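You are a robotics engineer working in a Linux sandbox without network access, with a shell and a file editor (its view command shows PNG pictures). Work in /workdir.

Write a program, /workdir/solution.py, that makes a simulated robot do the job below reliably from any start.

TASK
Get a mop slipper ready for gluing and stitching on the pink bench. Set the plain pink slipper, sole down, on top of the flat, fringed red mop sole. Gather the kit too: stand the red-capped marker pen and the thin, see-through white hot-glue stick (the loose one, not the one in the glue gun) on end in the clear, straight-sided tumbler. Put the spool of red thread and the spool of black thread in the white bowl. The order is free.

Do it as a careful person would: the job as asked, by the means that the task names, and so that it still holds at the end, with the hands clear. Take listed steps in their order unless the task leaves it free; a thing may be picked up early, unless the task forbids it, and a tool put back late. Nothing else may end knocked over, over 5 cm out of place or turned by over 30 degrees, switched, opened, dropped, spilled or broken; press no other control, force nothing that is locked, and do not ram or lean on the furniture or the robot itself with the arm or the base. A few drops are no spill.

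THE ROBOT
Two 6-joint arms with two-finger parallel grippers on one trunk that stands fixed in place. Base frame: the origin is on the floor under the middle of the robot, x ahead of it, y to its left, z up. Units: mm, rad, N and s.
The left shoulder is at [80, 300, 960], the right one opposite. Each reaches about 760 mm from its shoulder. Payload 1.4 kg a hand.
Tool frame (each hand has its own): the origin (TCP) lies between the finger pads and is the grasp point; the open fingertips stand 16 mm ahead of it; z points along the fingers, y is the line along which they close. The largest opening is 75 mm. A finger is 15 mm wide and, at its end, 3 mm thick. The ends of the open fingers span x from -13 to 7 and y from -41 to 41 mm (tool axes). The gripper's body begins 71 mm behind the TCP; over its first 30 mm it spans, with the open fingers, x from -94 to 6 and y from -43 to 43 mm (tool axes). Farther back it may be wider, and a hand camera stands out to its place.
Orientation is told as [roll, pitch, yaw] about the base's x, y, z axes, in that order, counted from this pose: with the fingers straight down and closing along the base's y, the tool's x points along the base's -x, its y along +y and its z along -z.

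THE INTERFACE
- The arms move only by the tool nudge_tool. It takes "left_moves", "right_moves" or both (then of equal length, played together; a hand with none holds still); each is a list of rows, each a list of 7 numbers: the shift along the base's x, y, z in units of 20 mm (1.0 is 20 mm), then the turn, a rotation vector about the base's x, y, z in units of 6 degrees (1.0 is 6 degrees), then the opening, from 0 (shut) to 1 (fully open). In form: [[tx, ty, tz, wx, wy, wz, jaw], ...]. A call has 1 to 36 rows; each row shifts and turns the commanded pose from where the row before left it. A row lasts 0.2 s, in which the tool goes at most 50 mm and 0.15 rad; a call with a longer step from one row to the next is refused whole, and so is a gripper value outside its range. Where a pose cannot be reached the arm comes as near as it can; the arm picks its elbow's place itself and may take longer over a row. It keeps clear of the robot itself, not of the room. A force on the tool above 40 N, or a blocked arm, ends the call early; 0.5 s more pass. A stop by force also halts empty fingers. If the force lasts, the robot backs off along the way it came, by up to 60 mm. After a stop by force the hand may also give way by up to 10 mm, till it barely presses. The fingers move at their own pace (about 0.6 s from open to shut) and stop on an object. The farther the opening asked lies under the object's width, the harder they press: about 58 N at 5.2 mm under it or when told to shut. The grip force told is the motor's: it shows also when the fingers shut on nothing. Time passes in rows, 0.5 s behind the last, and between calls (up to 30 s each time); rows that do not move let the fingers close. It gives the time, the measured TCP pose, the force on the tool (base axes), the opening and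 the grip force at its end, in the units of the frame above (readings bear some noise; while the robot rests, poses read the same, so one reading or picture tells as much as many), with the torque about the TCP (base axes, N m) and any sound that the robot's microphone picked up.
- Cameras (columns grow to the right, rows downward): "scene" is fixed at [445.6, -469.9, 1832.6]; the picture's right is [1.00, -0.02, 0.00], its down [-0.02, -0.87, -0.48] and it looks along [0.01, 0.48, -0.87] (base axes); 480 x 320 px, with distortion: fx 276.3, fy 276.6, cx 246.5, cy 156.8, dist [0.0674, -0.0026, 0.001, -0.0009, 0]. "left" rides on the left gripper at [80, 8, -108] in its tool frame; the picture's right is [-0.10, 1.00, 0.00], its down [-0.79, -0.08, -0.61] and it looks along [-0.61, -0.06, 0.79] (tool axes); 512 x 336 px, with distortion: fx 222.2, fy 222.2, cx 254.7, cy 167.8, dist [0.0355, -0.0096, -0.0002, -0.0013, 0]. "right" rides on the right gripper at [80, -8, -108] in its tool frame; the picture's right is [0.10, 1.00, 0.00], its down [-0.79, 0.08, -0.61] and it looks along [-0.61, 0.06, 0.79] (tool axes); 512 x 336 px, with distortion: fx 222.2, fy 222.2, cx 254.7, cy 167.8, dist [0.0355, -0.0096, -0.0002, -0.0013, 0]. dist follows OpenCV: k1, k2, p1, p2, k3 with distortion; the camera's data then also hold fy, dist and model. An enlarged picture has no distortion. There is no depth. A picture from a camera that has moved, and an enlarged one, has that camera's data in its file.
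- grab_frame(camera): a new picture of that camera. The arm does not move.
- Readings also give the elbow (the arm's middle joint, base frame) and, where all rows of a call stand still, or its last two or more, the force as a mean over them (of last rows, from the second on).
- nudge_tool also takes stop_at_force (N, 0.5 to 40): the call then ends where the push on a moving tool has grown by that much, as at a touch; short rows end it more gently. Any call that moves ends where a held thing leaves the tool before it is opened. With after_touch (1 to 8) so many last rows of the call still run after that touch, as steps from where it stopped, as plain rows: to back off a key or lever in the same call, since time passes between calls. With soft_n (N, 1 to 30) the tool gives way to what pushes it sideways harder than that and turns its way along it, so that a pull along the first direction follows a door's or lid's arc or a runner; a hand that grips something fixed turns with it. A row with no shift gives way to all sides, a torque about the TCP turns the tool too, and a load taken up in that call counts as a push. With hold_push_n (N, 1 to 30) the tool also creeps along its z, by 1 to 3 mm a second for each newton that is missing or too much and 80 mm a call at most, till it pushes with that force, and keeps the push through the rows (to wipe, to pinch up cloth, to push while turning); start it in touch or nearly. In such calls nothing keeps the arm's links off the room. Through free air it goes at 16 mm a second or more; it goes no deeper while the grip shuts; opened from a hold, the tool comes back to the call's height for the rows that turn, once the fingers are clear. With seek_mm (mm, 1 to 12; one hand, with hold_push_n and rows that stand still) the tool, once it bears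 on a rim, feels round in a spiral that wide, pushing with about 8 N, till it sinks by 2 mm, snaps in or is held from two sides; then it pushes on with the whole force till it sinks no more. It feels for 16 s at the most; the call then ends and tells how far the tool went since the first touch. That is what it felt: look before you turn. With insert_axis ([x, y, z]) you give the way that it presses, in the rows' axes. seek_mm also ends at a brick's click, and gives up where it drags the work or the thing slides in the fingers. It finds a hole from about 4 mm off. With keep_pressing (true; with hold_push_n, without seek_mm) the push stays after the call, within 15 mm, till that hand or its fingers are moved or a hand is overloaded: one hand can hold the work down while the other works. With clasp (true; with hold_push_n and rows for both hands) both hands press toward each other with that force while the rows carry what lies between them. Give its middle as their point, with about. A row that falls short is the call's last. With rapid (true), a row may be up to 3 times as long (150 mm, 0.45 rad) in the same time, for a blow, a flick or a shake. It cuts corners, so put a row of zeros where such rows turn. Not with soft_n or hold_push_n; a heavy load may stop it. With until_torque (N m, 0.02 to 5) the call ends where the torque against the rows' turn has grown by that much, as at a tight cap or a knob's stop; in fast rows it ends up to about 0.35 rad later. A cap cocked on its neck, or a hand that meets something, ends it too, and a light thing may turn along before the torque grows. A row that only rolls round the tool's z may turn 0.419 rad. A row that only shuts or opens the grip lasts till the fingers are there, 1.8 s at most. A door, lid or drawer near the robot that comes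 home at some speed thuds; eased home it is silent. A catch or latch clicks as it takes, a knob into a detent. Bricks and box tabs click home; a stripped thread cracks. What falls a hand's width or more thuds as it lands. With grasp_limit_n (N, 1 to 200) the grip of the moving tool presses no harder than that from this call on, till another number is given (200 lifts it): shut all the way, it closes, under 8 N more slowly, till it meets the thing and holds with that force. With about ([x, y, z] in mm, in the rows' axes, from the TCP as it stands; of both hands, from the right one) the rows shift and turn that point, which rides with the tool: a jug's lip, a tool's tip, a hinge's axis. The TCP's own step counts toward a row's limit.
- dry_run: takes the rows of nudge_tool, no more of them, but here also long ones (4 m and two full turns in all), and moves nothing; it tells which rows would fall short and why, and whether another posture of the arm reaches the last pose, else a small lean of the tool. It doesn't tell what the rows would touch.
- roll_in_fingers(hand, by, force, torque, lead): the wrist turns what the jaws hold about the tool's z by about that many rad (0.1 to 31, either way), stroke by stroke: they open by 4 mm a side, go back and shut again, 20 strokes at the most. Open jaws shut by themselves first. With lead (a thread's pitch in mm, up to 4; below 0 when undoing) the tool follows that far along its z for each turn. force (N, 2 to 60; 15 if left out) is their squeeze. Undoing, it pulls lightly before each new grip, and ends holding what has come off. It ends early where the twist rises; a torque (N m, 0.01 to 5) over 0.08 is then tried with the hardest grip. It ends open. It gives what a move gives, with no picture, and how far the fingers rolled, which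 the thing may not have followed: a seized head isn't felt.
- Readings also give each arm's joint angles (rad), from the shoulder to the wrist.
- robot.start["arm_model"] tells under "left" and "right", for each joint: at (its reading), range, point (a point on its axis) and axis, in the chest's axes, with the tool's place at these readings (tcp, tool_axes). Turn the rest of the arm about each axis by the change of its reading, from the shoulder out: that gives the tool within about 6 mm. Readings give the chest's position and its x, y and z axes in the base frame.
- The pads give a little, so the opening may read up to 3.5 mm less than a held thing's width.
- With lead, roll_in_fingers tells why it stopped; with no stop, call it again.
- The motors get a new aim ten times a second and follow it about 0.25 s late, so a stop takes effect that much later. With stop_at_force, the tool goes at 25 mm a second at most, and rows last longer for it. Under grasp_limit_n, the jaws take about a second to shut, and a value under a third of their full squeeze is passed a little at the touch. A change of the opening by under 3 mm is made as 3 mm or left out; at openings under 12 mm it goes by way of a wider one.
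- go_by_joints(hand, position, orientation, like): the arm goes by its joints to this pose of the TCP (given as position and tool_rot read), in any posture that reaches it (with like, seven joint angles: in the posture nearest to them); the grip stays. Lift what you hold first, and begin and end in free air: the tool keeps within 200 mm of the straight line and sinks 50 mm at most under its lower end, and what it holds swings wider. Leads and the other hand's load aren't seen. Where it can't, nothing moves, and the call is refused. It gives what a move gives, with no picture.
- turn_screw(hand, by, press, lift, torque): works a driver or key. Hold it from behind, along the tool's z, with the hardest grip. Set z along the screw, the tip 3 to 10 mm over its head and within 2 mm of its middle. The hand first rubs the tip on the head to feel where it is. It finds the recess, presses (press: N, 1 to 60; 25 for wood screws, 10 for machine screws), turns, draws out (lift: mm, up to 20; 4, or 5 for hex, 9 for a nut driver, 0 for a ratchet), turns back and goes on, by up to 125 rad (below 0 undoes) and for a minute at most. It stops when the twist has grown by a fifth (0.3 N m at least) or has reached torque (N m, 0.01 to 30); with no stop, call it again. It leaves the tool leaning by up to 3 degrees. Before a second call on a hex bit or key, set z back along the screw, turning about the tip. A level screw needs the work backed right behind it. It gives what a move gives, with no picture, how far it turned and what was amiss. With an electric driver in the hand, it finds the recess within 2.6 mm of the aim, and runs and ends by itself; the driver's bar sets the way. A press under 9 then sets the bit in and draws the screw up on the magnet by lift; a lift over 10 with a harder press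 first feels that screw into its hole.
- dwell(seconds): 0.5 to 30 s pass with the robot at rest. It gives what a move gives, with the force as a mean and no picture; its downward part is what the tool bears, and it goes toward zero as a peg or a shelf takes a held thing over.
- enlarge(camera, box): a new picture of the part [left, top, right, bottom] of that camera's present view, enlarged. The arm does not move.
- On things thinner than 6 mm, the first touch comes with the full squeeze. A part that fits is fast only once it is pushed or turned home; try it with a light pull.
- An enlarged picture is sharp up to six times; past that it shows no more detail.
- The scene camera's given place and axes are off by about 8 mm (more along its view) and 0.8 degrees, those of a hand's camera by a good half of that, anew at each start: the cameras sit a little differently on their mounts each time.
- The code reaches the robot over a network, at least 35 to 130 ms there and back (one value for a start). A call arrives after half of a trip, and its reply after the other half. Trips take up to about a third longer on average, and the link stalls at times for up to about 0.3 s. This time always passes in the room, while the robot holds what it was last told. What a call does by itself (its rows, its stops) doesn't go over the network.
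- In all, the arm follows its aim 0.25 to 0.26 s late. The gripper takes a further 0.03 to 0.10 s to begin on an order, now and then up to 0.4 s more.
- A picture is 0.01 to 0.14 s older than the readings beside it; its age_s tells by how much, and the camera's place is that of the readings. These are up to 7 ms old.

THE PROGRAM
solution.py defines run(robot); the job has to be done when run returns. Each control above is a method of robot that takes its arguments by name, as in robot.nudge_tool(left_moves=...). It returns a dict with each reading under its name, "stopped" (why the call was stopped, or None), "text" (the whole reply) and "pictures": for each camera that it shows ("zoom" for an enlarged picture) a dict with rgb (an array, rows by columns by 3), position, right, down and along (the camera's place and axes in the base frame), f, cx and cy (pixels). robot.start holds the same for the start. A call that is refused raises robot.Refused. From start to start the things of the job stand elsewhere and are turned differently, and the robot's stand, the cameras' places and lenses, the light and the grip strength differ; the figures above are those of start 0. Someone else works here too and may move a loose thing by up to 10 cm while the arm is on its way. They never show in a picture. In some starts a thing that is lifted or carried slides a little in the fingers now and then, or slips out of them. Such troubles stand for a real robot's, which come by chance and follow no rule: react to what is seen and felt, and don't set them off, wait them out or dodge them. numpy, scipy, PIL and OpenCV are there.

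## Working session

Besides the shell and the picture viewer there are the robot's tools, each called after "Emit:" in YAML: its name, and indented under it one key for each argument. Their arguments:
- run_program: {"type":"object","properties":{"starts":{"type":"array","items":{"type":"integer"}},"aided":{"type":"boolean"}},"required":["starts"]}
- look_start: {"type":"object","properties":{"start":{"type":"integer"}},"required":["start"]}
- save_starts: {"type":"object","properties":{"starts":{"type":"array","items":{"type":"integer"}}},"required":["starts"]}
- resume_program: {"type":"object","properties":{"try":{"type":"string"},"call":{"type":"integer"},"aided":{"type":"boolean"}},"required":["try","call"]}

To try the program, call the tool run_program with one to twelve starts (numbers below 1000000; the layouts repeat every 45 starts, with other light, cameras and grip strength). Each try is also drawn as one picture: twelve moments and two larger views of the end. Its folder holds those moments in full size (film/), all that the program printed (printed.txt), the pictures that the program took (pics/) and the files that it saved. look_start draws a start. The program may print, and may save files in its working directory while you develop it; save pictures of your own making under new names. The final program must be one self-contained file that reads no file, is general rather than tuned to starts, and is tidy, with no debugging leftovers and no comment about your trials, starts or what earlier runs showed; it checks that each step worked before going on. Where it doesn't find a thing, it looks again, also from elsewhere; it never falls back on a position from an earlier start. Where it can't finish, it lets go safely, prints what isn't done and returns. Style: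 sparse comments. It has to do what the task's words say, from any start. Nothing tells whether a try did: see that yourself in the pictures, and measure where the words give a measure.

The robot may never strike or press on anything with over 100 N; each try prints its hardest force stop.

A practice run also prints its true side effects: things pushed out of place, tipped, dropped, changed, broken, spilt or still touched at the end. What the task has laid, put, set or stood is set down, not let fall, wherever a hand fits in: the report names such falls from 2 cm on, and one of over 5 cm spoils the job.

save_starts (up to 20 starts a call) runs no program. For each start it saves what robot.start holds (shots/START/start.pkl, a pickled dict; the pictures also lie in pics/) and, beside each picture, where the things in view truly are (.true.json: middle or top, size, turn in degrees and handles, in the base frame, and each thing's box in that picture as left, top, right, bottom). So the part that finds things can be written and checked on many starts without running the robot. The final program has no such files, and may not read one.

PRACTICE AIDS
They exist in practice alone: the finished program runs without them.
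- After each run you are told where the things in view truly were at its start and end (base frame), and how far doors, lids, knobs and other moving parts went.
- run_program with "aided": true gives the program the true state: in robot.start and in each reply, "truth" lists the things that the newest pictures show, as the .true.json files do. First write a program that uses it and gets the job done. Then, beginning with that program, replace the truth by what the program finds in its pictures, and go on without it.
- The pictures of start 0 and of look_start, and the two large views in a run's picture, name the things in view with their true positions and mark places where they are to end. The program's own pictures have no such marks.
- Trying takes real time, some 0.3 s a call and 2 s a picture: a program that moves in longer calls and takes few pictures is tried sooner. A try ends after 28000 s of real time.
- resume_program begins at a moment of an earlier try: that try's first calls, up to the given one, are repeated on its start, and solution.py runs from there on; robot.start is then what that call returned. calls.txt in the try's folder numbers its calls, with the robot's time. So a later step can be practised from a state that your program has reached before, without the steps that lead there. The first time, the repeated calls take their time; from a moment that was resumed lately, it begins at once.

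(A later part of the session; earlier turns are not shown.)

```bash
cd /workdir; ls; ls dev; wc -l src/*.py; cat src/a_geom.py src/b_shapes.py
```

```text
dev
pics
runs
shots
solution.py
src
src_bak1
start0
a.png
b.png
c1.py
c2.py
c3.py
c4.py
c5.npy
c5.py
c6.py
chk.py
core0.py
ed.py
ex1.py
ex2.py
ex3.py
ex4.py
exp_grasp.py
exp_sag.py
fit0.py
fused.pkl
g1.py
g2.py
g3.py
h1.py
hand.pkl
hand2.pkl
l2.py
lay.png
lay2.png
layouts.py
m0.png
m18.png
m27.png
m36.png
m9.png
mk.py
mont.py
n.sh
p1.py
p2.py
p3.py
p4.py
p5.py
q1.py
q2.py
rp.py
rp2.py
s.py
scenecal.pkl
scenecal2.pkl
sol.py
t1.py
t2.py
t3.py
t4.py
t5.py
t6.py
t7.py
tail.py
tile.py
tips.py
u.py
v.py
v1.py
v2.py
v3.py
v4.py
views.pkl
vis0.py
w1.py
w2.py
w3.py
w4.py
w5.py
w6.py
w7.py
  138 src/a_geom.py
  182 src/b_shapes.py
  463 src/c_vision.py
  387 src/d_arm.py
  342 src/e_job.py
 1512 total
"""Sets the slipper on the mop sole, the spools in the bowl, and the marker and glue stick in the tumbler."""
from collections import namedtuple
from contextlib import suppress
from functools import lru_cache
from itertools import product

import cv2
import numpy as np
from scipy.spatial import cKDTree
from scipy.spatial.transform import Rotation

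BENCH = 800.0
X, Y, Z = np.eye(3)
SIDE = {'left': 1, 'right': -1}
GOALS = {'slipper': 'mop sole', 'red spool': 'bowl', 'black spool': 'bowl', 'glue stick': 'tumbler', 'marker': 'tumbler'}
rad = np.radians
norm = np.linalg.norm


# ---------------------------------------------------------------- geometry and kinematics

def unit(v):
    return v / np.maximum(norm(v, axis=-1, keepdims=True), 1e-9)


def turn(axis, angle=1.0):
    v = np.asarray(angle, float)[..., None] * axis
    return Rotation.from_rotvec(v.reshape(-1, 3)).as_matrix().reshape(v.shape + (3,))


def rotvec(R):
    return Rotation.from_matrix(R).as_rotvec()


def pose(p=(0, 0, 0), R=np.eye(3)):
    p = np.asarray(p, float)
    T = np.zeros(np.broadcast_shapes(p.shape[:-1], R.shape[:-2]) + (4, 4))
    T[..., :3, :3], T[..., :3, 3], T[..., 3, 3] = R, p, 1
    return T


def inv(T):
    R = np.swapaxes(T[..., :3, :3], -1, -2)
    return pose(-(R @ T[..., :3, 3:])[..., 0], R)


def apply(T, points):
    return points @ np.swapaxes(T[..., :3, :3], -1, -2) + T[..., None, :3, 3]


def shifted(T, by):
    return pose(T[..., :3, 3] + by, T[..., :3, :3])


def twisted(T, twist):
    return pose(T[..., :3, 3] + twist[..., :3], turn(twist[..., 3:]) @ T[..., :3, :3])


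def about(poses, point, R):
    return pose(point + (R @ (poses[..., :3, 3] - point)[..., None])[..., 0], R @ poses[..., :3, :3])


def aligned(a, b):
    """The shortest turns that take the unit vector a to the unit vectors b."""
    axis = np.cross(a, b)
    return turn(unit(axis + 1e-9 * X), np.arctan2(norm(axis, axis=-1), b @ a))


def on_bench(x, y, yaw):
    return pose((x, y, BENCH), turn(Z, yaw))


def twist_between(A, B):
    return np.r_[B[:3, 3] - A[:3, 3], rotvec(B[:3, :3] @ A[:3, :3].T)]


def grid(*axes):
    return np.array(list(product(*axes)), float).T


def pointing(azimuth, pitch, roll=0.0):
    """Tool axes with the fingers leaning from straight down toward an azimuth."""
    return turn(Z, azimuth) @ turn(Y, np.pi - pitch) @ turn(Z, roll)


UPPER, FORE, LINK = 264.0, 252.3, 73.8
WRIST = np.array([-43.3, 0, -166.7])


def base(hand):
    return np.array([60.0, 300 * SIDE[hand], 960])


def skeleton(hand, q):
    """The elbow and the two wrist joints for joint angles q."""
    slope = np.cumsum(q[..., 1:4], -1)
    out = 20 + np.cumsum(np.sin(slope) * [UPPER, FORE, LINK], -1)
    up = np.cumsum(np.cos(slope) * [UPPER, FORE, LINK], -1)
    return base(hand) + np.stack([out * np.cos(q[..., :1]), out * np.sin(q[..., :1]), up], -1)


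def fk(hand, q):
    R = turn(Z, q[..., 0]) @ turn(Y, q[..., 1:4].sum(-1)) @ turn(X, q[..., 4]) @ turn(Z, q[..., 5])
    return pose(skeleton(hand, q)[..., 2, :] - R @ WRIST, R)


def ik(hand, T):
    """Joint angles for a tool pose, and the reach left over in mm."""
    W = T[..., :3, 3] + T[..., :3, :3] @ WRIST - base(hand)
    azimuth = np.arctan2(W[..., 1], W[..., 0])
    M = turn(Z, -azimuth) @ T[..., :3, :3]
    slope = np.arctan2(M[..., 0, 2], M[..., 2, 2]) % (2 * np.pi)
    out = np.hypot(W[..., 0], W[..., 1]) - 20 - LINK * np.sin(slope)
    up = W[..., 2] - LINK * np.cos(slope)
    span = np.hypot(out, up)
    bend = np.arccos(np.clip((span ** 2 - UPPER ** 2 - FORE ** 2) / (2 * UPPER * FORE), -1, 1))
    shoulder = np.arctan2(out, up) - np.arctan2(FORE * np.sin(bend), UPPER + FORE * np.cos(bend))
    q = np.stack([azimuth, shoulder, bend, slope - shoulder - bend, -np.arcsin(np.clip(M[..., 1, 2], -1, 1)),
                  np.arctan2(M[..., 1, 0], M[..., 1, 1])], -1)
    return q, UPPER + FORE - span


def sag(q):
    """How far the links bend under their own weight, as joint angles."""
    upper, hand, none = q[..., 1], q[..., 1:4].sum(-1), 0 * q[..., 0]
    return rad(np.stack([none, .28 * np.sin(upper) + .06 * np.sin(hand), none, .42 * np.sin(hand),
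                         .55 * np.cos(hand) * np.sin(q[..., 4]), none], -1))


def joint_margin(q):
    return np.min(np.minimum(q - [-1.2, -1.2, -1.0, -1.29, -1.4, -2.05], [1.2, 2.0, 2.7, 1.77, 1.4, 2.05] - q), -1)


def read_pose(reply, hand):
    R = Rotation.from_euler('xyz', reply[hand + '_tool_rot']).as_matrix()
    return pose(reply[hand + '_position'], R @ np.diag([-1.0, 1, -1]))


# ---------------------------------------------------------------- shapes

# Colours as multiples of the bench's own.
PLAIN, WHITE, RED, BLACK = (1, 1, 1), (.96, 1.34, 1.48), (.62, .24, .24), (.2, .18, .18)
TAN, MILKY, PINK, CRIMSON = (.79, .89, .71), (.87, 1.0, 1.01), (.98, 1.2, 1.38), (.9, .28, .56)
SMOKY, PALE, OLIVE = (.45, .45, .45), (.82, 1.03, 1.09), (.83, .88, .81)


@lru_cache(None)
def contrast(a, b):
    """Channel weights that give 1 for the step from colour b to a, and little for shading."""
    a, b = np.array(a, float), np.array(b, float)
    w = np.linalg.solve(.04 * np.eye(3) + np.outer(a, a) + np.outer(b, b), a - b)
    return w / (w @ (a - b))


def rings(profile, spacing=7.0):
    """Points on the surface that an (r, z) profile sweeps round the z axis."""
    profile = np.array(profile, float)
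    points = []
    for a, b in zip(profile, profile[1:]):
        for r, z in np.linspace(a, b, int(norm(b - a) / spacing) + 2):
            angle = np.linspace(0, 2 * np.pi, int(2 * np.pi * r / spacing) + 6, endpoint=False)
            points.append(np.c_[r * np.cos(angle), r * np.sin(angle), angle * 0 + z])
    return np.unique(np.vstack(points).round(3), axis=0)


def arc(z, r, middle, half, left, right):
    n = max(5, int(2 * half * r / 5))
    angle = middle + half * ((np.arange(n) + .5) * 2 / n - 1)
    out = np.c_[np.cos(angle), np.sin(angle), np.zeros(n)]
    return r * out + z * Z, np.cross(Z, out), np.tile(contrast(left, right), (n, 1))


class Shape:
    """Origin on the bench, z up. edges(eye) gives outline points, their tangents and colour steps."""
    yaws = np.zeros(1)
    step = 3.0
    rough = 0.5
    rest = 0.0
    shadow = 0.0        # the contact shadow swallows edges lower than this
    radius = 45.0
    seed = None
    lying = False


class Lathe(Shape):
    """Sections (from, to, radius, colour) on one axis, standing along z or lying along x."""

    def __init__(self, sections, lying=False, step=3.0, both_ways=False):
        self.sections, self.lying, self.step = sections, lying, step
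        self.radius = max(s[2] for s in sections)
        self.half = sections[-1][1]
        self.shadow = 5.5 if self.radius > 5 else -1
        self.frame = pose(self.radius * Z, turn(Y, np.pi / 2)) if lying else pose(self.half * Z)
        profile = [(0, -self.half)] + [(r, z) for a, b, r, _ in sections for z in (a, b)] + [(0, self.half)]
        self.cloud = apply(self.frame, rings(profile))
        if lying:
            span = 2 * np.pi if both_ways else np.pi
            self.yaws = np.linspace(0, span, int(span * self.half / step / 1.3) + 6, endpoint=False)
            self.seed = (self.radius, next(c for a, b, r, c in sections if b > 0))

    def edges(self, eye):
        eye = apply(inv(self.frame), eye)[0]
        toward, far = np.arctan2(eye[1], eye[0]), np.hypot(eye[0], eye[1])
        parts = []
        for a, b, r, colour in self.sections:
            n = int((b - a) / 6)
            for side in (1, -1):
                angle = toward + side * np.arccos(min(r / far, .99))
                along = np.linspace(a + 2.5, b - 2.5, n)[:, None] * Z
                parts.append((along + r * np.array([np.cos(angle), np.sin(angle), 0]),
                              np.tile(side * Z, (n, 1)), np.tile(contrast(colour, PLAIN), (n, 1))))
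        for (_, z, r0, below), (_, _, r1, above) in zip(self.sections, self.sections[1:]):
            if below != above:
                parts.append(arc(z, max(r0, r1) if (eye[2] > z) == (r1 > r0) else min(r0, r1), toward, 1.1,
                                 above, below))
        for sign, (_, _, r, colour) in ((-1, self.sections[0]), (1, self.sections[-1])):
            facing = sign * eye[2] > self.half
            colours = (colour, PLAIN) if facing == (sign > 0) else (PLAIN, colour)
            parts.append(arc(sign * self.half, r, toward + np.pi * facing, 1.45, *colours))
        points, tangents, weights = map(np.vstack, zip(*parts))
        shown = np.ones(len(points), bool)
        for a, b, r, _ in self.sections:
            for z in (a, b):
                t = (z - points[:, 2]) / (eye[2] - points[:, 2] + 1e-6)
                crossing = points[:, :2] + t[:, None] * (eye - points)[:, :2]
                shown &= (t < 1e-4) | (t > 1) | (norm(crossing, axis=1) > r - .05)
        return apply(self.frame, points[shown]), tangents[shown] @ self.frame[:3, :3].T, weights[shown]


class Vessel(Shape):
    """An open vessel, seen by its rim: circles (radius, colour inside, colour outside)."""

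    def __init__(self, profile, circles, step, steepness):
        self.profile, self.step, self.steepness = np.array(profile, float), step, steepness
        self.radius, self.height = self.profile[-1]
        self.cloud = rings(profile)
        parts = [arc(self.height, r, 0, np.pi, inside, outside) for r, inside, outside in circles]
        self.rim = tuple(map(np.vstack, zip(*parts)))

    def edges(self, eye):
        steep = eye[2] - self.height > self.steepness * norm(eye[:2])
        return self.rim if steep else tuple(part[:0] for part in self.rim)


class Convex(Shape):
    """A nearly convex thing, seen by the hull of its corners."""
    yaws = rad(np.arange(0, 360, 6))

    def __init__(self, corners, colour, step, rough, rest=0.0):
        self.step, self.rough, self.rest = step, rough, rest
        self.cloud = corners + rest * Z
        self.weight = contrast(colour, PLAIN)
        self.seed = (rest + corners[:, 2].max() * .7, colour)

    def ring(self, eye):
        flat = (self.cloud - eye)[:, :2] / np.maximum(eye[2] - self.cloud[:, 2:], 5)
        return self.cloud[cv2.convexHull(np.float32(flat * 1000), returnPoints=False)[:, 0]]

    def edges(self, eye):
        start = self.ring(eye)
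        side = np.roll(start, -1, 0) - start
        length = norm(side, axis=1)
        count = np.where(length < 45, np.round(length / 10), 0).astype(int)
        k = np.repeat(np.arange(len(start)), count)
        share = (np.arange(len(k)) - (np.cumsum(count) - count)[k] + .5) / count[k]
        return start[k] + share[:, None] * side[k], unit(side[k]), np.tile(self.weight, (len(k), 1))


class Flat(Convex):
    def ring(self, eye):
        return np.vstack([self.cloud[1::2], self.cloud[-2::-2]])


def slab(outline, heights):
    return np.array([(x, y, z) for x, left, right in outline for y in (left, right) for z in heights], float)


def slipper_corners(outline, crown, sole, boxy):
    """The sole, and over its front the arches of the vamp: crown holds their heights."""
    angle = np.linspace(0, np.pi, 13)[1:-1]
    across, up = np.sign(np.cos(angle)) * np.abs(np.cos(angle)) ** boxy, np.sin(angle) ** boxy
    arches = []
    for k, ((x, left, right), top) in enumerate(zip(outline[5:], crown)):
        arches.append(np.c_[x - 17 * up * (k == 0), (left + right) / 2 + ((left - right) / 2 - 3) * across,
                            sole[1] + (top - sole[1]) * up])
    return np.vstack([slab(outline, sole)] + arches)


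# Outlines as (x, left edge, right edge), the toe toward +x.
SLIPPER_OUTLINE = [(-137, 8, -10), (-128, 27, -31), (-113, 38, -41), (-90, 43, -44), (-55, 42, -43), (-20, 44, -43),
                   (5, 48, -46), (30, 53, -51), (55, 56, -55), (80, 57, -52), (100, 54, -42), (118, 44, -31),
                   (131, 30, -15), (138, 14, 3)]
MOP_OUTLINE = [(-159, 14, -14), (-147, 40, -40), (-128, 56, -57), (-100, 66, -63), (-60, 63, -62), (-20, 63, -63),
               (20, 71, -71), (55, 77, -77), (85, 77, -76), (115, 67, -63), (143, 46, -44), (160, 22, -9)]
SLIPPER = slipper_corners(SLIPPER_OUTLINE, (71, 68, 62, 56, 50, 45, 37, 23), (10.5, 15), .95)
MOP_TOP = 15.0


def spool(flange, thread, lying):
    return Lathe([(-21.5, -17.5, 14, flange), (-17.5, 17.5, 12.5, thread), (17.5, 21.5, 14, flange)], lying)


def stick(colour):
    return Lathe([(-50, 50, 3.5, colour)], True, 2.5)


SHAPES = {
    'mop sole': [Flat(slab(MOP_OUTLINE, (10,)), CRIMSON, 8, 3.0)],
    'bowl': [Vessel([(0, 8), (30, 8), (48, 16), (61, 30), (69, 45), (74, 61)], [(74.5, WHITE, PLAIN)], 5, .25)],
    'slipper': [Convex(SLIPPER, PINK, 6, 1.0), Convex(SLIPPER, PINK, 6, 1.0, rest=MOP_TOP)],
    'marker': [Lathe([(-67.5, -59.5, 7.7, RED), (-59.5, 19, 8.3, PALE), (19, 67.5, 8.8, RED)], True, 4, True)],
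    'red spool': [spool(PALE, RED, False), spool(PALE, RED, True)],
    'black spool': [spool(TAN, BLACK, False), spool(TAN, BLACK, True)],
    'tumbler': [Vessel([(0, 10), (30, 10), (34.5, 110)], [(36, SMOKY, PLAIN), (33.2, PLAIN, SMOKY)], 3, .42)],
    'glue stick': [stick(MILKY)],
}
# On end, the stick catches less light.
ON_END = {'marker': SHAPES['marker'][0], 'glue stick': stick(OLIVE)}
```

```bash
cd /workdir; cat src/c_vision.py
```

```text
# ---------------------------------------------------------------- seeing

def gripper_parts(gap):
    """Corners and padding of the fingers, the body and the camera, in the tool's axes."""
    finger = np.array([(7, 0, 16), (-7, 0, 16), (7, 3, 16), (-7, 3, 16), (7, 0, -65), (7, 28, -65), (-66, 0, -65),
                       (-66, 12, -65)]) + gap / 2 * Y
    body = grid((-94, 7), (-48, 48), (-58, -90)).T
    return [(finger, 0), (finger * [1, -1, 1], 0), (body, 0), (grid((-43.,), (0,), (-100, -190)).T, 38),
            (np.array([(0., 0, -112), (80, 0, -108)]), 22)]


def camera_pose(picture):
    return pose(picture['position'], np.array([picture['right'], picture['down'], picture['along']]).T)


class View:
    """One picture, with the best knowledge of where it was taken from."""

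    def __init__(self, picture, camera):
        self.camera, self.rgb = camera, np.float32(picture['rgb'])
        self.told = self.pose = camera_pose(picture)
        self.f = np.array([picture['f'], picture.get('fy', picture['f'])])
        self.centre = np.array([picture['cx'], picture['cy']])
        self.dist = np.array(picture.get('dist', np.zeros(5)), float)
        self.size = np.array(self.rgb.shape[1::-1])
        self.plain = self.joints = None
        self.robot = np.zeros(self.rgb.shape[:2], np.uint8)
        self.slopes = {}

    def pixels(self, local):
        depth = local[..., 2:]
        xy = np.where(depth > 10, local[..., :2] / np.maximum(depth, 10), 9)
        if self.dist.any():
            k1, k2, p1, p2, _ = self.dist
            x, y = xy[..., 0], xy[..., 1]
            r2 = np.minimum(x * x + y * y, 2.5)
            xy = xy * (1 + k1 * r2 + k2 * r2 * r2 + 2 * p1 * y + 2 * p2 * x)[..., None] + r2[..., None] * [p2, p1]
        return xy * self.f + self.centre

    def project(self, points, T=None):
        T = self.pose if T is None else T
        return self.pixels((points - T[..., None, :3, 3]) @ T[..., :3, :3])

    def scale(self, point):
        return self.f[0] / max((point - self.pose[:3, 3]) @ self.pose[:3, 2], 50)

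    def inside(self, uv):
        return ((uv > 3) & (uv < self.size - 4)).all(-1)

    @staticmethod
    def sample(image, uv):
        if not uv.size:
            return np.zeros(uv.shape[:-1] + image.shape[2:], image.dtype)
        maps = np.float32(uv).reshape(-1, uv.shape[-2], 2)
        values = cv2.remap(image, maps, None, cv2.INTER_LINEAR, borderMode=cv2.BORDER_CONSTANT)
        return values.reshape(uv.shape[:-1] + image.shape[2:])

    def paint(self, image, points, padding, value):
        ahead = points[(points - self.pose[:3, 3]) @ self.pose[:3, 2] > 12]
        if len(ahead):
            hull = cv2.convexHull(np.int32(self.project(ahead).clip(-3000, 3000)))
            cv2.fillConvexPoly(image, hull, value)
            cv2.polylines(image, [hull], True, value, int(2 * padding * self.scale(ahead.mean(0))) + 3)

    def edges(self, shape, T):
        """The edge points of a shape: their places, pixels, normals in the picture and colour steps."""
        points, tangents, weights = shape.edges(apply(inv(T), self.pose[:3, 3])[0])
        points = apply(T, points)
        uv = self.project(points)
        along = unit(self.project(points + .2 * tangents @ T[:3, :3].T) - uv)
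        lit = points[:, 2] > BENCH + shape.shadow
        return points[lit], uv[lit], along[lit, ::-1] * [1, -1], weights[lit]

    def shows(self, points, uv, cover):
        against_bench = unit(self.pose[:3, 3] - points)[:, 2] > .15
        return self.inside(uv) & against_bench & (self.sample(cover, uv) <= np.clip(points[:, 2] - BENCH, 0, 250))

    def response(self, uv, normals, weights, blur):
        """The share of the expected colour step that is found across each edge point."""
        blur = round(max(blur, .8) * 2.5) / 2.5
        if blur not in self.slopes:
            smooth = cv2.GaussianBlur(self.rgb, (0, 0), blur) / self.plain
            gain = np.sqrt(2 * np.pi * (blur ** 2 + 1)) / 8
            self.slopes[blur] = [cv2.Sobel(smooth, -1, dx, 1 - dx, scale=gain) for dx in (1, 0)]
        return sum(np.einsum('...kc,kc->...k', self.sample(slope, uv), np.float32(weights * normals[:, [i]]))
                   for i, slope in enumerate(self.slopes[blur]))

    def outline(self, shape, T, cover):
        """The edge points of a shape that this view should show, and how many it has in all."""
        points, uv, normals, weights = self.edges(shape, T)
        shown = self.shows(points, uv, cover)
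        return points[shown], uv[shown], normals[shown], weights[shown], len(points)

    def support(self, shape, T, cover, blur=0):
        """How well the picture bears out a pose, and the share of the outline that it shows."""
        points, uv, normals, weights, count = self.outline(shape, T, cover)
        if len(points) < 4:
            return 0.0, 0.0
        found = self.response(uv, normals, weights, max(blur, 1.5 * shape.rough) * self.scale(T[:3, 3]))
        return agreement(found).mean(), len(points) / count

    def match(self, shape, T, cover, window):
        """Nearest true edges: model points, pixels per mm of motion, offsets in pixels, and their spread."""
        points, uv, normals, weights, _ = self.outline(shape, T, cover)
        if len(points) < 4:
            return np.zeros((0, 3)), np.zeros((0, 3)), np.zeros(0), np.zeros(0)
        rough = shape.rough * self.scale(T[:3, 3])
        window = window + rough
        offsets = np.linspace(-window, window, 21)
        found = self.response(uv + offsets[:, None, None] * normals, normals, weights, max(rough, window / 5))
        peak = (found[1:-1] >= found[:-2]) & (found[1:-1] > found[2:])
        best = 1 + np.argmax(peak * np.minimum(found, 1.2)[1:-1] * np.exp(-(offsets[1:-1, None] / window) ** 2), 0)
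        a, b, c = (found[best + k, np.arange(len(uv))] for k in (-1, 0, 1))
        offset = offsets[best] + window / 20 * (a - c) / np.minimum(a - 2 * b + c, -1e-6)
        slope = np.stack([((self.project(points + axis) - uv) * normals).sum(1) for axis in np.eye(3)], 1)
        good = (b > .25) & (b >= a) & (b > c)
        return points[good], slope[good], offset[good], np.hypot(.5, rough) / np.minimum(b[good] / .6, 1)

    def guesses(self, shape, spots, cover, count=3):
        """The (x, y, yaw) among the spots at which the shape fits the picture best."""
        middle = spots + Z * shape.cloud[:, 2].mean()
        spots = spots[self.inside(self.project(middle))]
        if shape.seed and len(spots):
            height, colour = shape.seed
            smooth = cv2.GaussianBlur(self.rgb, (0, 0), 1) / self.plain
            tint = np.concatenate([self.sample(smooth, part[:, None])[:, 0] for part in
                                   np.array_split(self.project(spots + height * Z), len(spots) // 30000 + 1)])
            spots = spots[(tint - PLAIN) @ contrast(colour, PLAIN) > .3]
        found = []
        blocks = (spots[:, :2] // (.25 * (self.pose[2, 3] - BENCH) + 30)) @ [1, 100]
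        for block in np.unique(blocks):
            some = spots[blocks == block]
            middle = some.mean(0)
            moves = np.float32((some - middle) @ self.pose[:3, :3])[:, None]
            scores = np.zeros((len(shape.yaws), len(some)))
            for k, yaw in enumerate(shape.yaws):
                points, _, normals, weights = self.edges(shape, pose(middle, turn(Z, yaw)))
                if len(points) < 8:
                    continue
                uv = self.pixels(np.float32(apply(inv(self.pose), points)) + moves)
                shown = self.shows(points, uv, cover)
                votes = agreement(self.response(uv, normals, weights, .45 * shape.step * self.scale(middle)))
                scores[k] = (votes * shown).sum(1) / (.7 * shown.sum(1) + .3 * len(points))
            found.append(np.c_[scores.max(0), some[:, :2], shape.yaws[scores.argmax(0)]])
        found = np.vstack(found + [np.zeros((0, 4))])
        best = []
        while len(found) and len(best) < count:
            best.append(found[found[:, 0].argmax()])
            found = found[norm(found[:, 1:3] - best[-1][1:3], axis=1) > 4 * shape.step]
        return [b for b in best if b[0] > .25]


def agreement(response):
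    return np.clip(response / .55, -1, 1) * np.clip(2.2 - .4 * np.abs(response), .3, 1)


def fingertip(bright, near):
    """The pixel at the top of the dark finger in a window round the expected one."""
    corner = np.int32(near) - 26
    window = cv2.resize(bright[corner[1]:corner[1] + 70, corner[0]:corner[0] + 52], None, fx=4, fy=4,
                        interpolation=cv2.INTER_CUBIC)
    level = np.percentile(window, [5, 60]) @ [.7, .3]
    for _ in range(2):
        dark = cv2.morphologyEx(np.uint8(window < level), cv2.MORPH_OPEN, np.ones((5, 5)))
        count, labels, stats, _ = cv2.connectedComponentsWithStats(dark)
        if count < 2:
            return near + 100
        rows, columns = np.nonzero(labels == 1 + stats[1:, cv2.CC_STAT_AREA].argmax())
        top = rows.min()
        middle = int(columns[rows < top + 10].mean())
        behind = window[max(0, top - 14):max(1, top - 6), max(0, middle - 10):middle + 10]
        level = (np.median(behind) + np.median(window[rows, columns][rows < top + 50])) / 2
    return corner + (np.c_[columns, rows][rows < top + 12].mean(0) + .5) / 4 - .5


def robust_step(J, offset, spread, information, deviation, window):
    """One Gauss-Newton step against a Gaussian prior, with stray edges weighed down."""
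    step = np.zeros(len(deviation))
    for width in (window, window / 2, window / 4):
        weight = 1 / (1 + ((offset - J @ step) / np.maximum(spread, width)) ** 2) / (2.5 * spread) ** 2
        H = information + J.T @ (J * weight[:, None])
        step = np.linalg.solve(H, J.T @ (weight * offset) - information @ deviation)
    return step, H


def twist_rows(points, slope, pivot):
    return np.c_[slope, np.cross(points - pivot, slope)]


def polish(shape, T, freedom, views, covers, pivot=None):
    """Refines a pose within some twists (columns, one spread each). Gives its support and the pose."""
    pivot = T[:3, 3] if pivot is None else pivot
    deviation, now = np.zeros(freedom.shape[1]), T
    for window in (1.5 * shape.step, shape.step, 2, 1.5):
        matches = [v.match(shape, now, c, max(2, window * v.scale(pivot))) for v, c in zip(views, covers)]
        points, slope, offset, spread = map(np.concatenate, zip(*matches))
        J = twist_rows(points, slope, pivot) @ freedom
        deviation += robust_step(J, offset, spread, np.eye(len(deviation)), deviation, window)[0]
        twist = freedom @ deviation
        now = shifted(about(T, pivot, turn(twist[3:])), twist[:3])
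    support, share = np.array([v.support(shape, now, c) for v, c in zip(views, covers)]).T
    return support @ share / max(share.sum() + .12, .6), now


class Thing:
    def __init__(self, name, slot):
        self.name, self.slot, self.shape = name, slice(slot, slot + 3), SHAPES[name][0]
        self.proof = {'glue stick': .68, 'tumbler': .36}.get(name, .55)     # the support that a sighting needs
        self.known = False      # it lies in the open and its place is in the map
        self.stowed = None      # its pose in the bowl or the tumbler, from the middle of that vessel
        self.done = False
        self.tries = self.searches = 0


class Map:
    """One Kalman filter over the places of the things and the errors of the cameras and arms."""
    SLOTS = {'scene': slice(0, 6), 'left': slice(6, 21), 'right': slice(21, 36)}
    # Per arm: six joint offsets, a shift of the whole arm, and the twist of its camera on the mount.
    ARM_SPREAD = np.r_[rad([.4, .25, .25, 2.3, 2.3, 2.3]), .8, .8, .8, 4.5, 4.5, 4.5, rad([.4, .4, .4])]
    JITTER = {'scene': np.r_[.1, .1, .1, rad([.01] * 3)], 'hand': np.r_[1.2, 1.2, 1.2, rad([.3] * 3)]}
    UNKNOWN = np.array([15, 15, .3])

    def __init__(self, start):
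        self.things = {name: Thing(name, 36 + 3 * k) for k, name in enumerate(SHAPES)}
        self.x = np.zeros(36 + 3 * len(SHAPES))
        self.P = np.diag(np.r_[9, 9, 13, rad([.7] * 3), self.ARM_SPREAD, self.ARM_SPREAD,
                               np.tile(self.UNKNOWN, len(SHAPES))] ** 2)
        self.mount = {h: inv(read_pose(start, h)) @ camera_pose(start['pictures'][h]) for h in SIDE}
        self.home = {h: ik(h, read_pose(start, h))[0] for h in SIDE}
        self.front = np.inf     # the bench reaches at least this near to the robot

    def known(self, but=()):
        return [t for t in self.things.values() if t.known and t not in but]

    def place(self, thing, x=None):
        return on_bench(*(self.x if x is None else x)[thing.slot])

    def contents(self, vessel):
        clouds = [apply(t.stowed, t.shape.cloud) for t in self.things.values()
                  if t.stowed is not None and GOALS[t.name] == vessel.name]
        return np.vstack(clouds + [np.zeros((0, 3))]) + self.place(vessel)[:3, 3]

    def put(self, thing, shape, place, spread):
        thing.shape, thing.known, thing.searches = shape, True, 0
        self.front = min(self.front, place[0, 3])
        self.x[thing.slot] = *place[:2, 3], np.arctan2(place[1, 0], place[0, 0])
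        self.P[thing.slot, :] = self.P[:, thing.slot] = 0
        self.loosen(thing, spread)

    def loosen(self, thing, mm):
        self.P[thing.slot, thing.slot] += np.diag([mm, mm, mm / 60]) ** 2

    def errors(self, hand, x):
        """Joint offsets, and the shift by which the arm reads the true place in its home posture."""
        error, home = x[self.SLOTS[hand]], self.home[hand]
        at = fk(hand, np.array([home, home + error[:6]]))[:, :3, 3]
        return error[:6] - sag(home), error[6:9] + at[0] - at[1]

    def tool(self, hand, q, x=None):
        """Where the fingers truly are when the joints read q."""
        offsets, shift = self.errors(hand, self.x if x is None else x)
        return shifted(fk(hand, q + offsets + sag(q)), shift)

    def joints(self, hand, T):
        offsets, shift = self.errors(hand, self.x)
        q, spare = ik(hand, shifted(T, -shift))
        return q - offsets - sag(q - offsets), spare

    def eye(self, view, x):
        error = x[self.SLOTS[view.camera]]
        if view.camera == 'scene':
            return twisted(view.told, error)
        return self.tool(view.camera, view.joints, x) @ twisted(self.mount[view.camera], error[9:])

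    def eye_slopes(self, view, x):
        A, T = np.zeros((6, len(x))), self.eye(view, x)
        for k in range(len(x))[self.SLOTS[view.camera]]:
            A[:, k] = twist_between(T, self.eye(view, x + 1e-4 * (np.arange(len(x)) == k))) / 1e-4
        return A

    def cover(self, view, but, x=None):
        """Per pixel, the height of the tallest thing that may hide what lies there."""
        cover = np.zeros_like(view.robot)
        for thing in sorted(self.known([but]), key=lambda t: t.shape.cloud[:, 2].max()):
            cloud = thing.shape.cloud
            view.paint(cover, apply(self.place(thing, x), cloud), 1, int(cloud[:, 2].max()))
        return np.maximum(cover, view.robot)

    def rough_turns(self, view, covariance):
        """Twists of a poorly known camera that bring the outlines near their edges."""
        blank = np.zeros_like(view.robot)
        parts = [view.outline(t.shape, self.place(t), blank) for t in self.known()]
        points, _, normals, weights = (np.concatenate(p) for p in list(zip(*parts))[:4])
        if len(points) < 20:
            return [np.zeros(6)]
        rng = np.random.default_rng(0)

        def scores(twists, blur):
            uv = view.project(points, twisted(view.pose, twists))
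            return (agreement(view.response(uv, normals, weights, blur)) * (view.sample(view.robot, uv) == 0)).sum(1)

        twists = rng.multivariate_normal(np.zeros(6), 1.5 * covariance, 2500)
        twists = twists[np.argsort(-scores(twists, 4))[:24]]
        for share, blur in ((.25, 3), (.12, 2), (.06, 2)):
            tries = twists[:, None] + share * rng.multivariate_normal(np.zeros(6), covariance, (len(twists), 60))
            found = scores(tries.reshape(-1, 6), blur).reshape(len(twists), -1)
            twists = tries[np.arange(len(twists)), found.argmax(1)][np.argsort(-found.max(1))[:len(twists) // 2]]
        return twists

    def adjust(self, view, things, covariance, start, windows):
        n = len(self.x)
        information, deviation = np.linalg.inv(covariance), start
        A = np.c_[self.eye_slopes(view, self.x), np.eye(6)]
        H, covers = information, None
        for window in windows + (None,):
            x = self.x + deviation[:n]
            view.pose = twisted(self.eye(view, x), deviation[n:])
            covers = covers or {t: self.cover(view, t, x) for t in things}
            if window is None or not things:
                break
            rows = []
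            for thing in things:
                T = self.place(thing, x)
                points, slope, offset, spread = view.match(thing.shape, T, covers[thing], window)
                J = -twist_rows(points, slope, view.pose[:3, 3]) @ A
                J[:, thing.slot] = twist_rows(points, slope, T[:3, 3])[:, [0, 1, 5]] * [1, 1, len(thing.shape.yaws) > 1]
                rows.append((J, offset, spread))
            step, H = robust_step(*map(np.concatenate, zip(*rows)), information, deviation, window)
            deviation = deviation + step
        return deviation, H, {t: view.support(t.shape, self.place(t, x), covers[t]) for t in things}

    def fuse(self, view):
        """Takes a picture into the map. Gives each known thing's support and shown share."""
        n = len(self.x)
        for thing in self.known():
            self.loosen(thing, .3)
        covariance = np.zeros((n + 6, n + 6))
        covariance[:n, :n] = self.P
        covariance[n:, n:] = np.diag(self.JITTER['scene' if view.camera == 'scene' else 'hand'] ** 2)
        view.pose = self.eye(view, self.x)
        A = np.c_[self.eye_slopes(view, self.x), np.eye(6)]
        doubt = A @ covariance @ A.T
        starts = [np.zeros(n + 6)]
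        if view.camera != 'scene' and np.sqrt(np.trace(doubt[3:, 3:])) > rad(1.2) and self.known():
            starts = [covariance @ A.T @ np.linalg.solve(doubt, twist) for twist in self.rough_turns(view, doubt)]
        fits = [self.adjust(view, self.known(), covariance, start, (8, 5, 3, 2)) for start in starts]
        deviation, _, seen = max(fits, key=lambda fit: sum(s * share for s, share in fit[2].values()))
        good = [t for t, (support, share) in seen.items() if support > min(.5, t.proof) and share > .2]
        deviation, H, better = self.adjust(view, good, covariance, deviation * bool(good), (3, 2, 2))
        self.x = self.x + deviation[:n]
        self.P = np.linalg.inv(H)[:n, :n]
        return {**seen, **better}

    def fuse_fingertips(self, views, gap):
        """Fixes a hand camera's place on its mount by where the open fingertips show."""
        view = views[0]
        slots = np.arange(len(self.x))[self.SLOTS[view.camera]][9:]
        tips = np.array([(3.9, side * (gap / 2 + 1.75), 13.4) for side in (-1, 1)])

        def expected(twist):
            return view.project(tips, twisted(self.mount[view.camera], twist)).ravel()

        bright = np.max([v.rgb.max(2) for v in views], 0)
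        now = expected(self.x[slots])
        miss = np.concatenate([fingertip(bright, uv) for uv in now.reshape(2, 2)]) - now
        H = np.zeros((4, len(self.x)))
        H[:, slots] = np.array([(expected(self.x[slots] + 1e-4 * e) - now) / 1e-4 for e in np.eye(6)]).T
        S = np.linalg.inv(H @ self.P @ H.T + .6 ** 2 * np.eye(4))
        if miss @ S @ miss < 25:
            gain = self.P @ H.T @ S
            self.x, self.P = self.x + gain @ miss, self.P - gain @ H @ self.P
        return miss @ S @ miss < 25

    def overlaps(self, thing, shape, place):
        cloud = apply(on_bench(*place), shape.cloud[::3])
        for other in self.known([thing]):
            if {thing.name, other.name} == {'slipper', 'mop sole'}:
                continue
            low = other.shape.cloud[other.shape.cloud[:, 2] < cloud[:, 2].max() - BENCH + other.shape.rest + 8]
            hull = cv2.convexHull(np.float32(apply(self.place(other), low)[:, :2]))
            if np.mean([cv2.pointPolygonTest(hull, tuple(p), True) > 2 for p in cloud[:, :2]]) > .25:
                return True
        return False

    def search(self, thing, views, within):
        """The best (support, shape, place) for a thing within some distance of its last place."""
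        covers = [self.cover(view, thing) for view in views]
        best = (0.0, None, None)
        for shape in SHAPES[thing.name]:
            spots = grid(np.arange(420, 860, shape.step), np.arange(-570, 640, shape.step), (BENCH,)).T
            spots = spots[norm(spots[:, :2] - self.x[thing.slot][:2], axis=1) < within]
            if thing.name == 'slipper':
                mop = self.things['mop sole']
                spots = spots[(mop.known & (norm(spots[:, :2] - self.x[mop.slot][:2], axis=1) < 75)) == bool(shape.rest)]
            guesses = [g for view, cover in zip(views, covers) for g in view.guesses(shape, spots, cover)]
            guesses = [g for g in sorted(guesses, key=lambda g: -g[0]) if not self.overlaps(thing, shape, g[1:])]
            guesses = [g[1:] for g in guesses[:4]]
            if isinstance(shape, Convex):
                guesses += [g + np.pi * Z for g in guesses[:1]]
            freedom = np.eye(6)[:, [0, 1, 5]] * self.UNKNOWN * [1, 1, len(shape.yaws) > 1]
            for guess in guesses:
                support, place = polish(shape, on_bench(*guess), freedom, views, covers)
                if support > best[0]:
                    best = (support, shape, place)
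        return best

    def in_hand(self, thing, tool, grip, view):
        """The support and grip of a held pen, which may have pivoted or slid between the pads."""
        pivot = apply(tool, 8 * Z)[0]
        freedom = np.c_[np.eye(6)[:, :3] * 3, np.r_[0, 0, 0, tool[:3, 1] * rad(4)], np.r_[0, 0, 0, tool[:3, 2] * rad(1)]]
        cover = view.robot * (view.robot == 255)
        fits = []
        for angle in rad(np.arange(-80, 81, 4)):
            T = about(tool @ grip, pivot, turn(tool[:3, 1], angle))
            support, T = polish(ON_END[thing.name], T, freedom, [view], [cover], pivot)
            fits.append((support - .15 * abs(angle), inv(tool) @ T))
        return max(fits, key=lambda fit: fit[0])

    def in_tumbler(self, thing, view):
        """The support and pose of a pen that stands in the tumbler."""
        shape, centre = ON_END[thing.name], self.place(self.things['tumbler'])[:3, 3]
        # The rim is left out, and so is the marker's lower half, which reflections hide.
        cover = np.maximum(view.robot, 60 * (thing.name == 'marker'))
        rim = view.project(arc(110, 34.5, 0, np.pi, PLAIN, SMOKY)[0] + centre)
        cv2.polylines(cover, [np.int32(rim.round())], True, 255, int(5 * view.scale(centre)) + 1)
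        spots = np.vstack([r * turn(Z, np.arange(n) * 2 * np.pi / n) @ X for r, n in ((0, 1), (.5, 7), (1, 20))])
        poses = []
        for foot, top in product(spots * (30 - shape.radius) + 9 * Z, spots * (33 - shape.radius) + 100 * Z):
            up = unit(top - foot)
            for way in (1, -1)[:1 + (len(shape.sections) > 1)]:
                poses.append(pose(centre + foot + shape.half * up, aligned(X, way * up)) @ pose(-shape.radius * Z))

        def extent(T):
            return np.sqrt(norm(np.diff(view.project(apply(T, np.array([X, -X]))), axis=0)))

        poses.sort(key=lambda T: -np.prod(view.support(shape, T, cover, 2)) * extent(T))
        fits = [polish(shape, T, np.diag([3, 3, 1, .04, .04, .04]), [view], [cover]) for T in poses[:8]]
        return max(fits, key=lambda fit: fit[0] * extent(fit[1]))

    def in_bowl(self, thing, view):
        """The support and pose of a spool in the bowl, by the patch of its thread's colour."""
        spots = grid(np.arange(-56, 57, 1.5), np.arange(-56, 57, 1.5), (25,)).T
        spots = spots[norm(spots[:, :2], axis=1) < 56] + self.place(self.things['bowl'])[:3, 3]
        uv = view.project(spots)
        tint = view.sample(view.rgb / view.plain, uv) + 1e-3
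        redness, light = tint[:, 0] / tint[:, 1:].mean(1), tint.max(1) / np.median(tint.max(1))
        like = redness > 1.22 if thing.name == 'red spool' else (redness < .9) & (light < .42)
        found = spots[like & view.shows(spots, uv, view.robot)]
        return min(len(found) / 110, 1), pose(np.median(found if len(found) else spots, 0) - 17 * Z)

    def in_place(self, thing, view):
        """Whether a thing is seen where it belongs."""
        goal = self.things[GOALS[thing.name]]
        if goal.name == 'mop sole':
            T = inv(self.place(goal)) @ self.place(thing)
            return goal.known and thing.known and norm(T[:2, 3]) < 25 and abs(T[1, 0]) < .2
        if thing.known or not goal.known:
            return False
        support, T = (self.in_bowl if goal.name == 'bowl' else self.in_tumbler)(thing, view)
        if support < (.65 if thing.stowed is None else .4):
            return False
        thing.stowed = shifted(T, -self.place(goal)[:3, 3])
        return True
```

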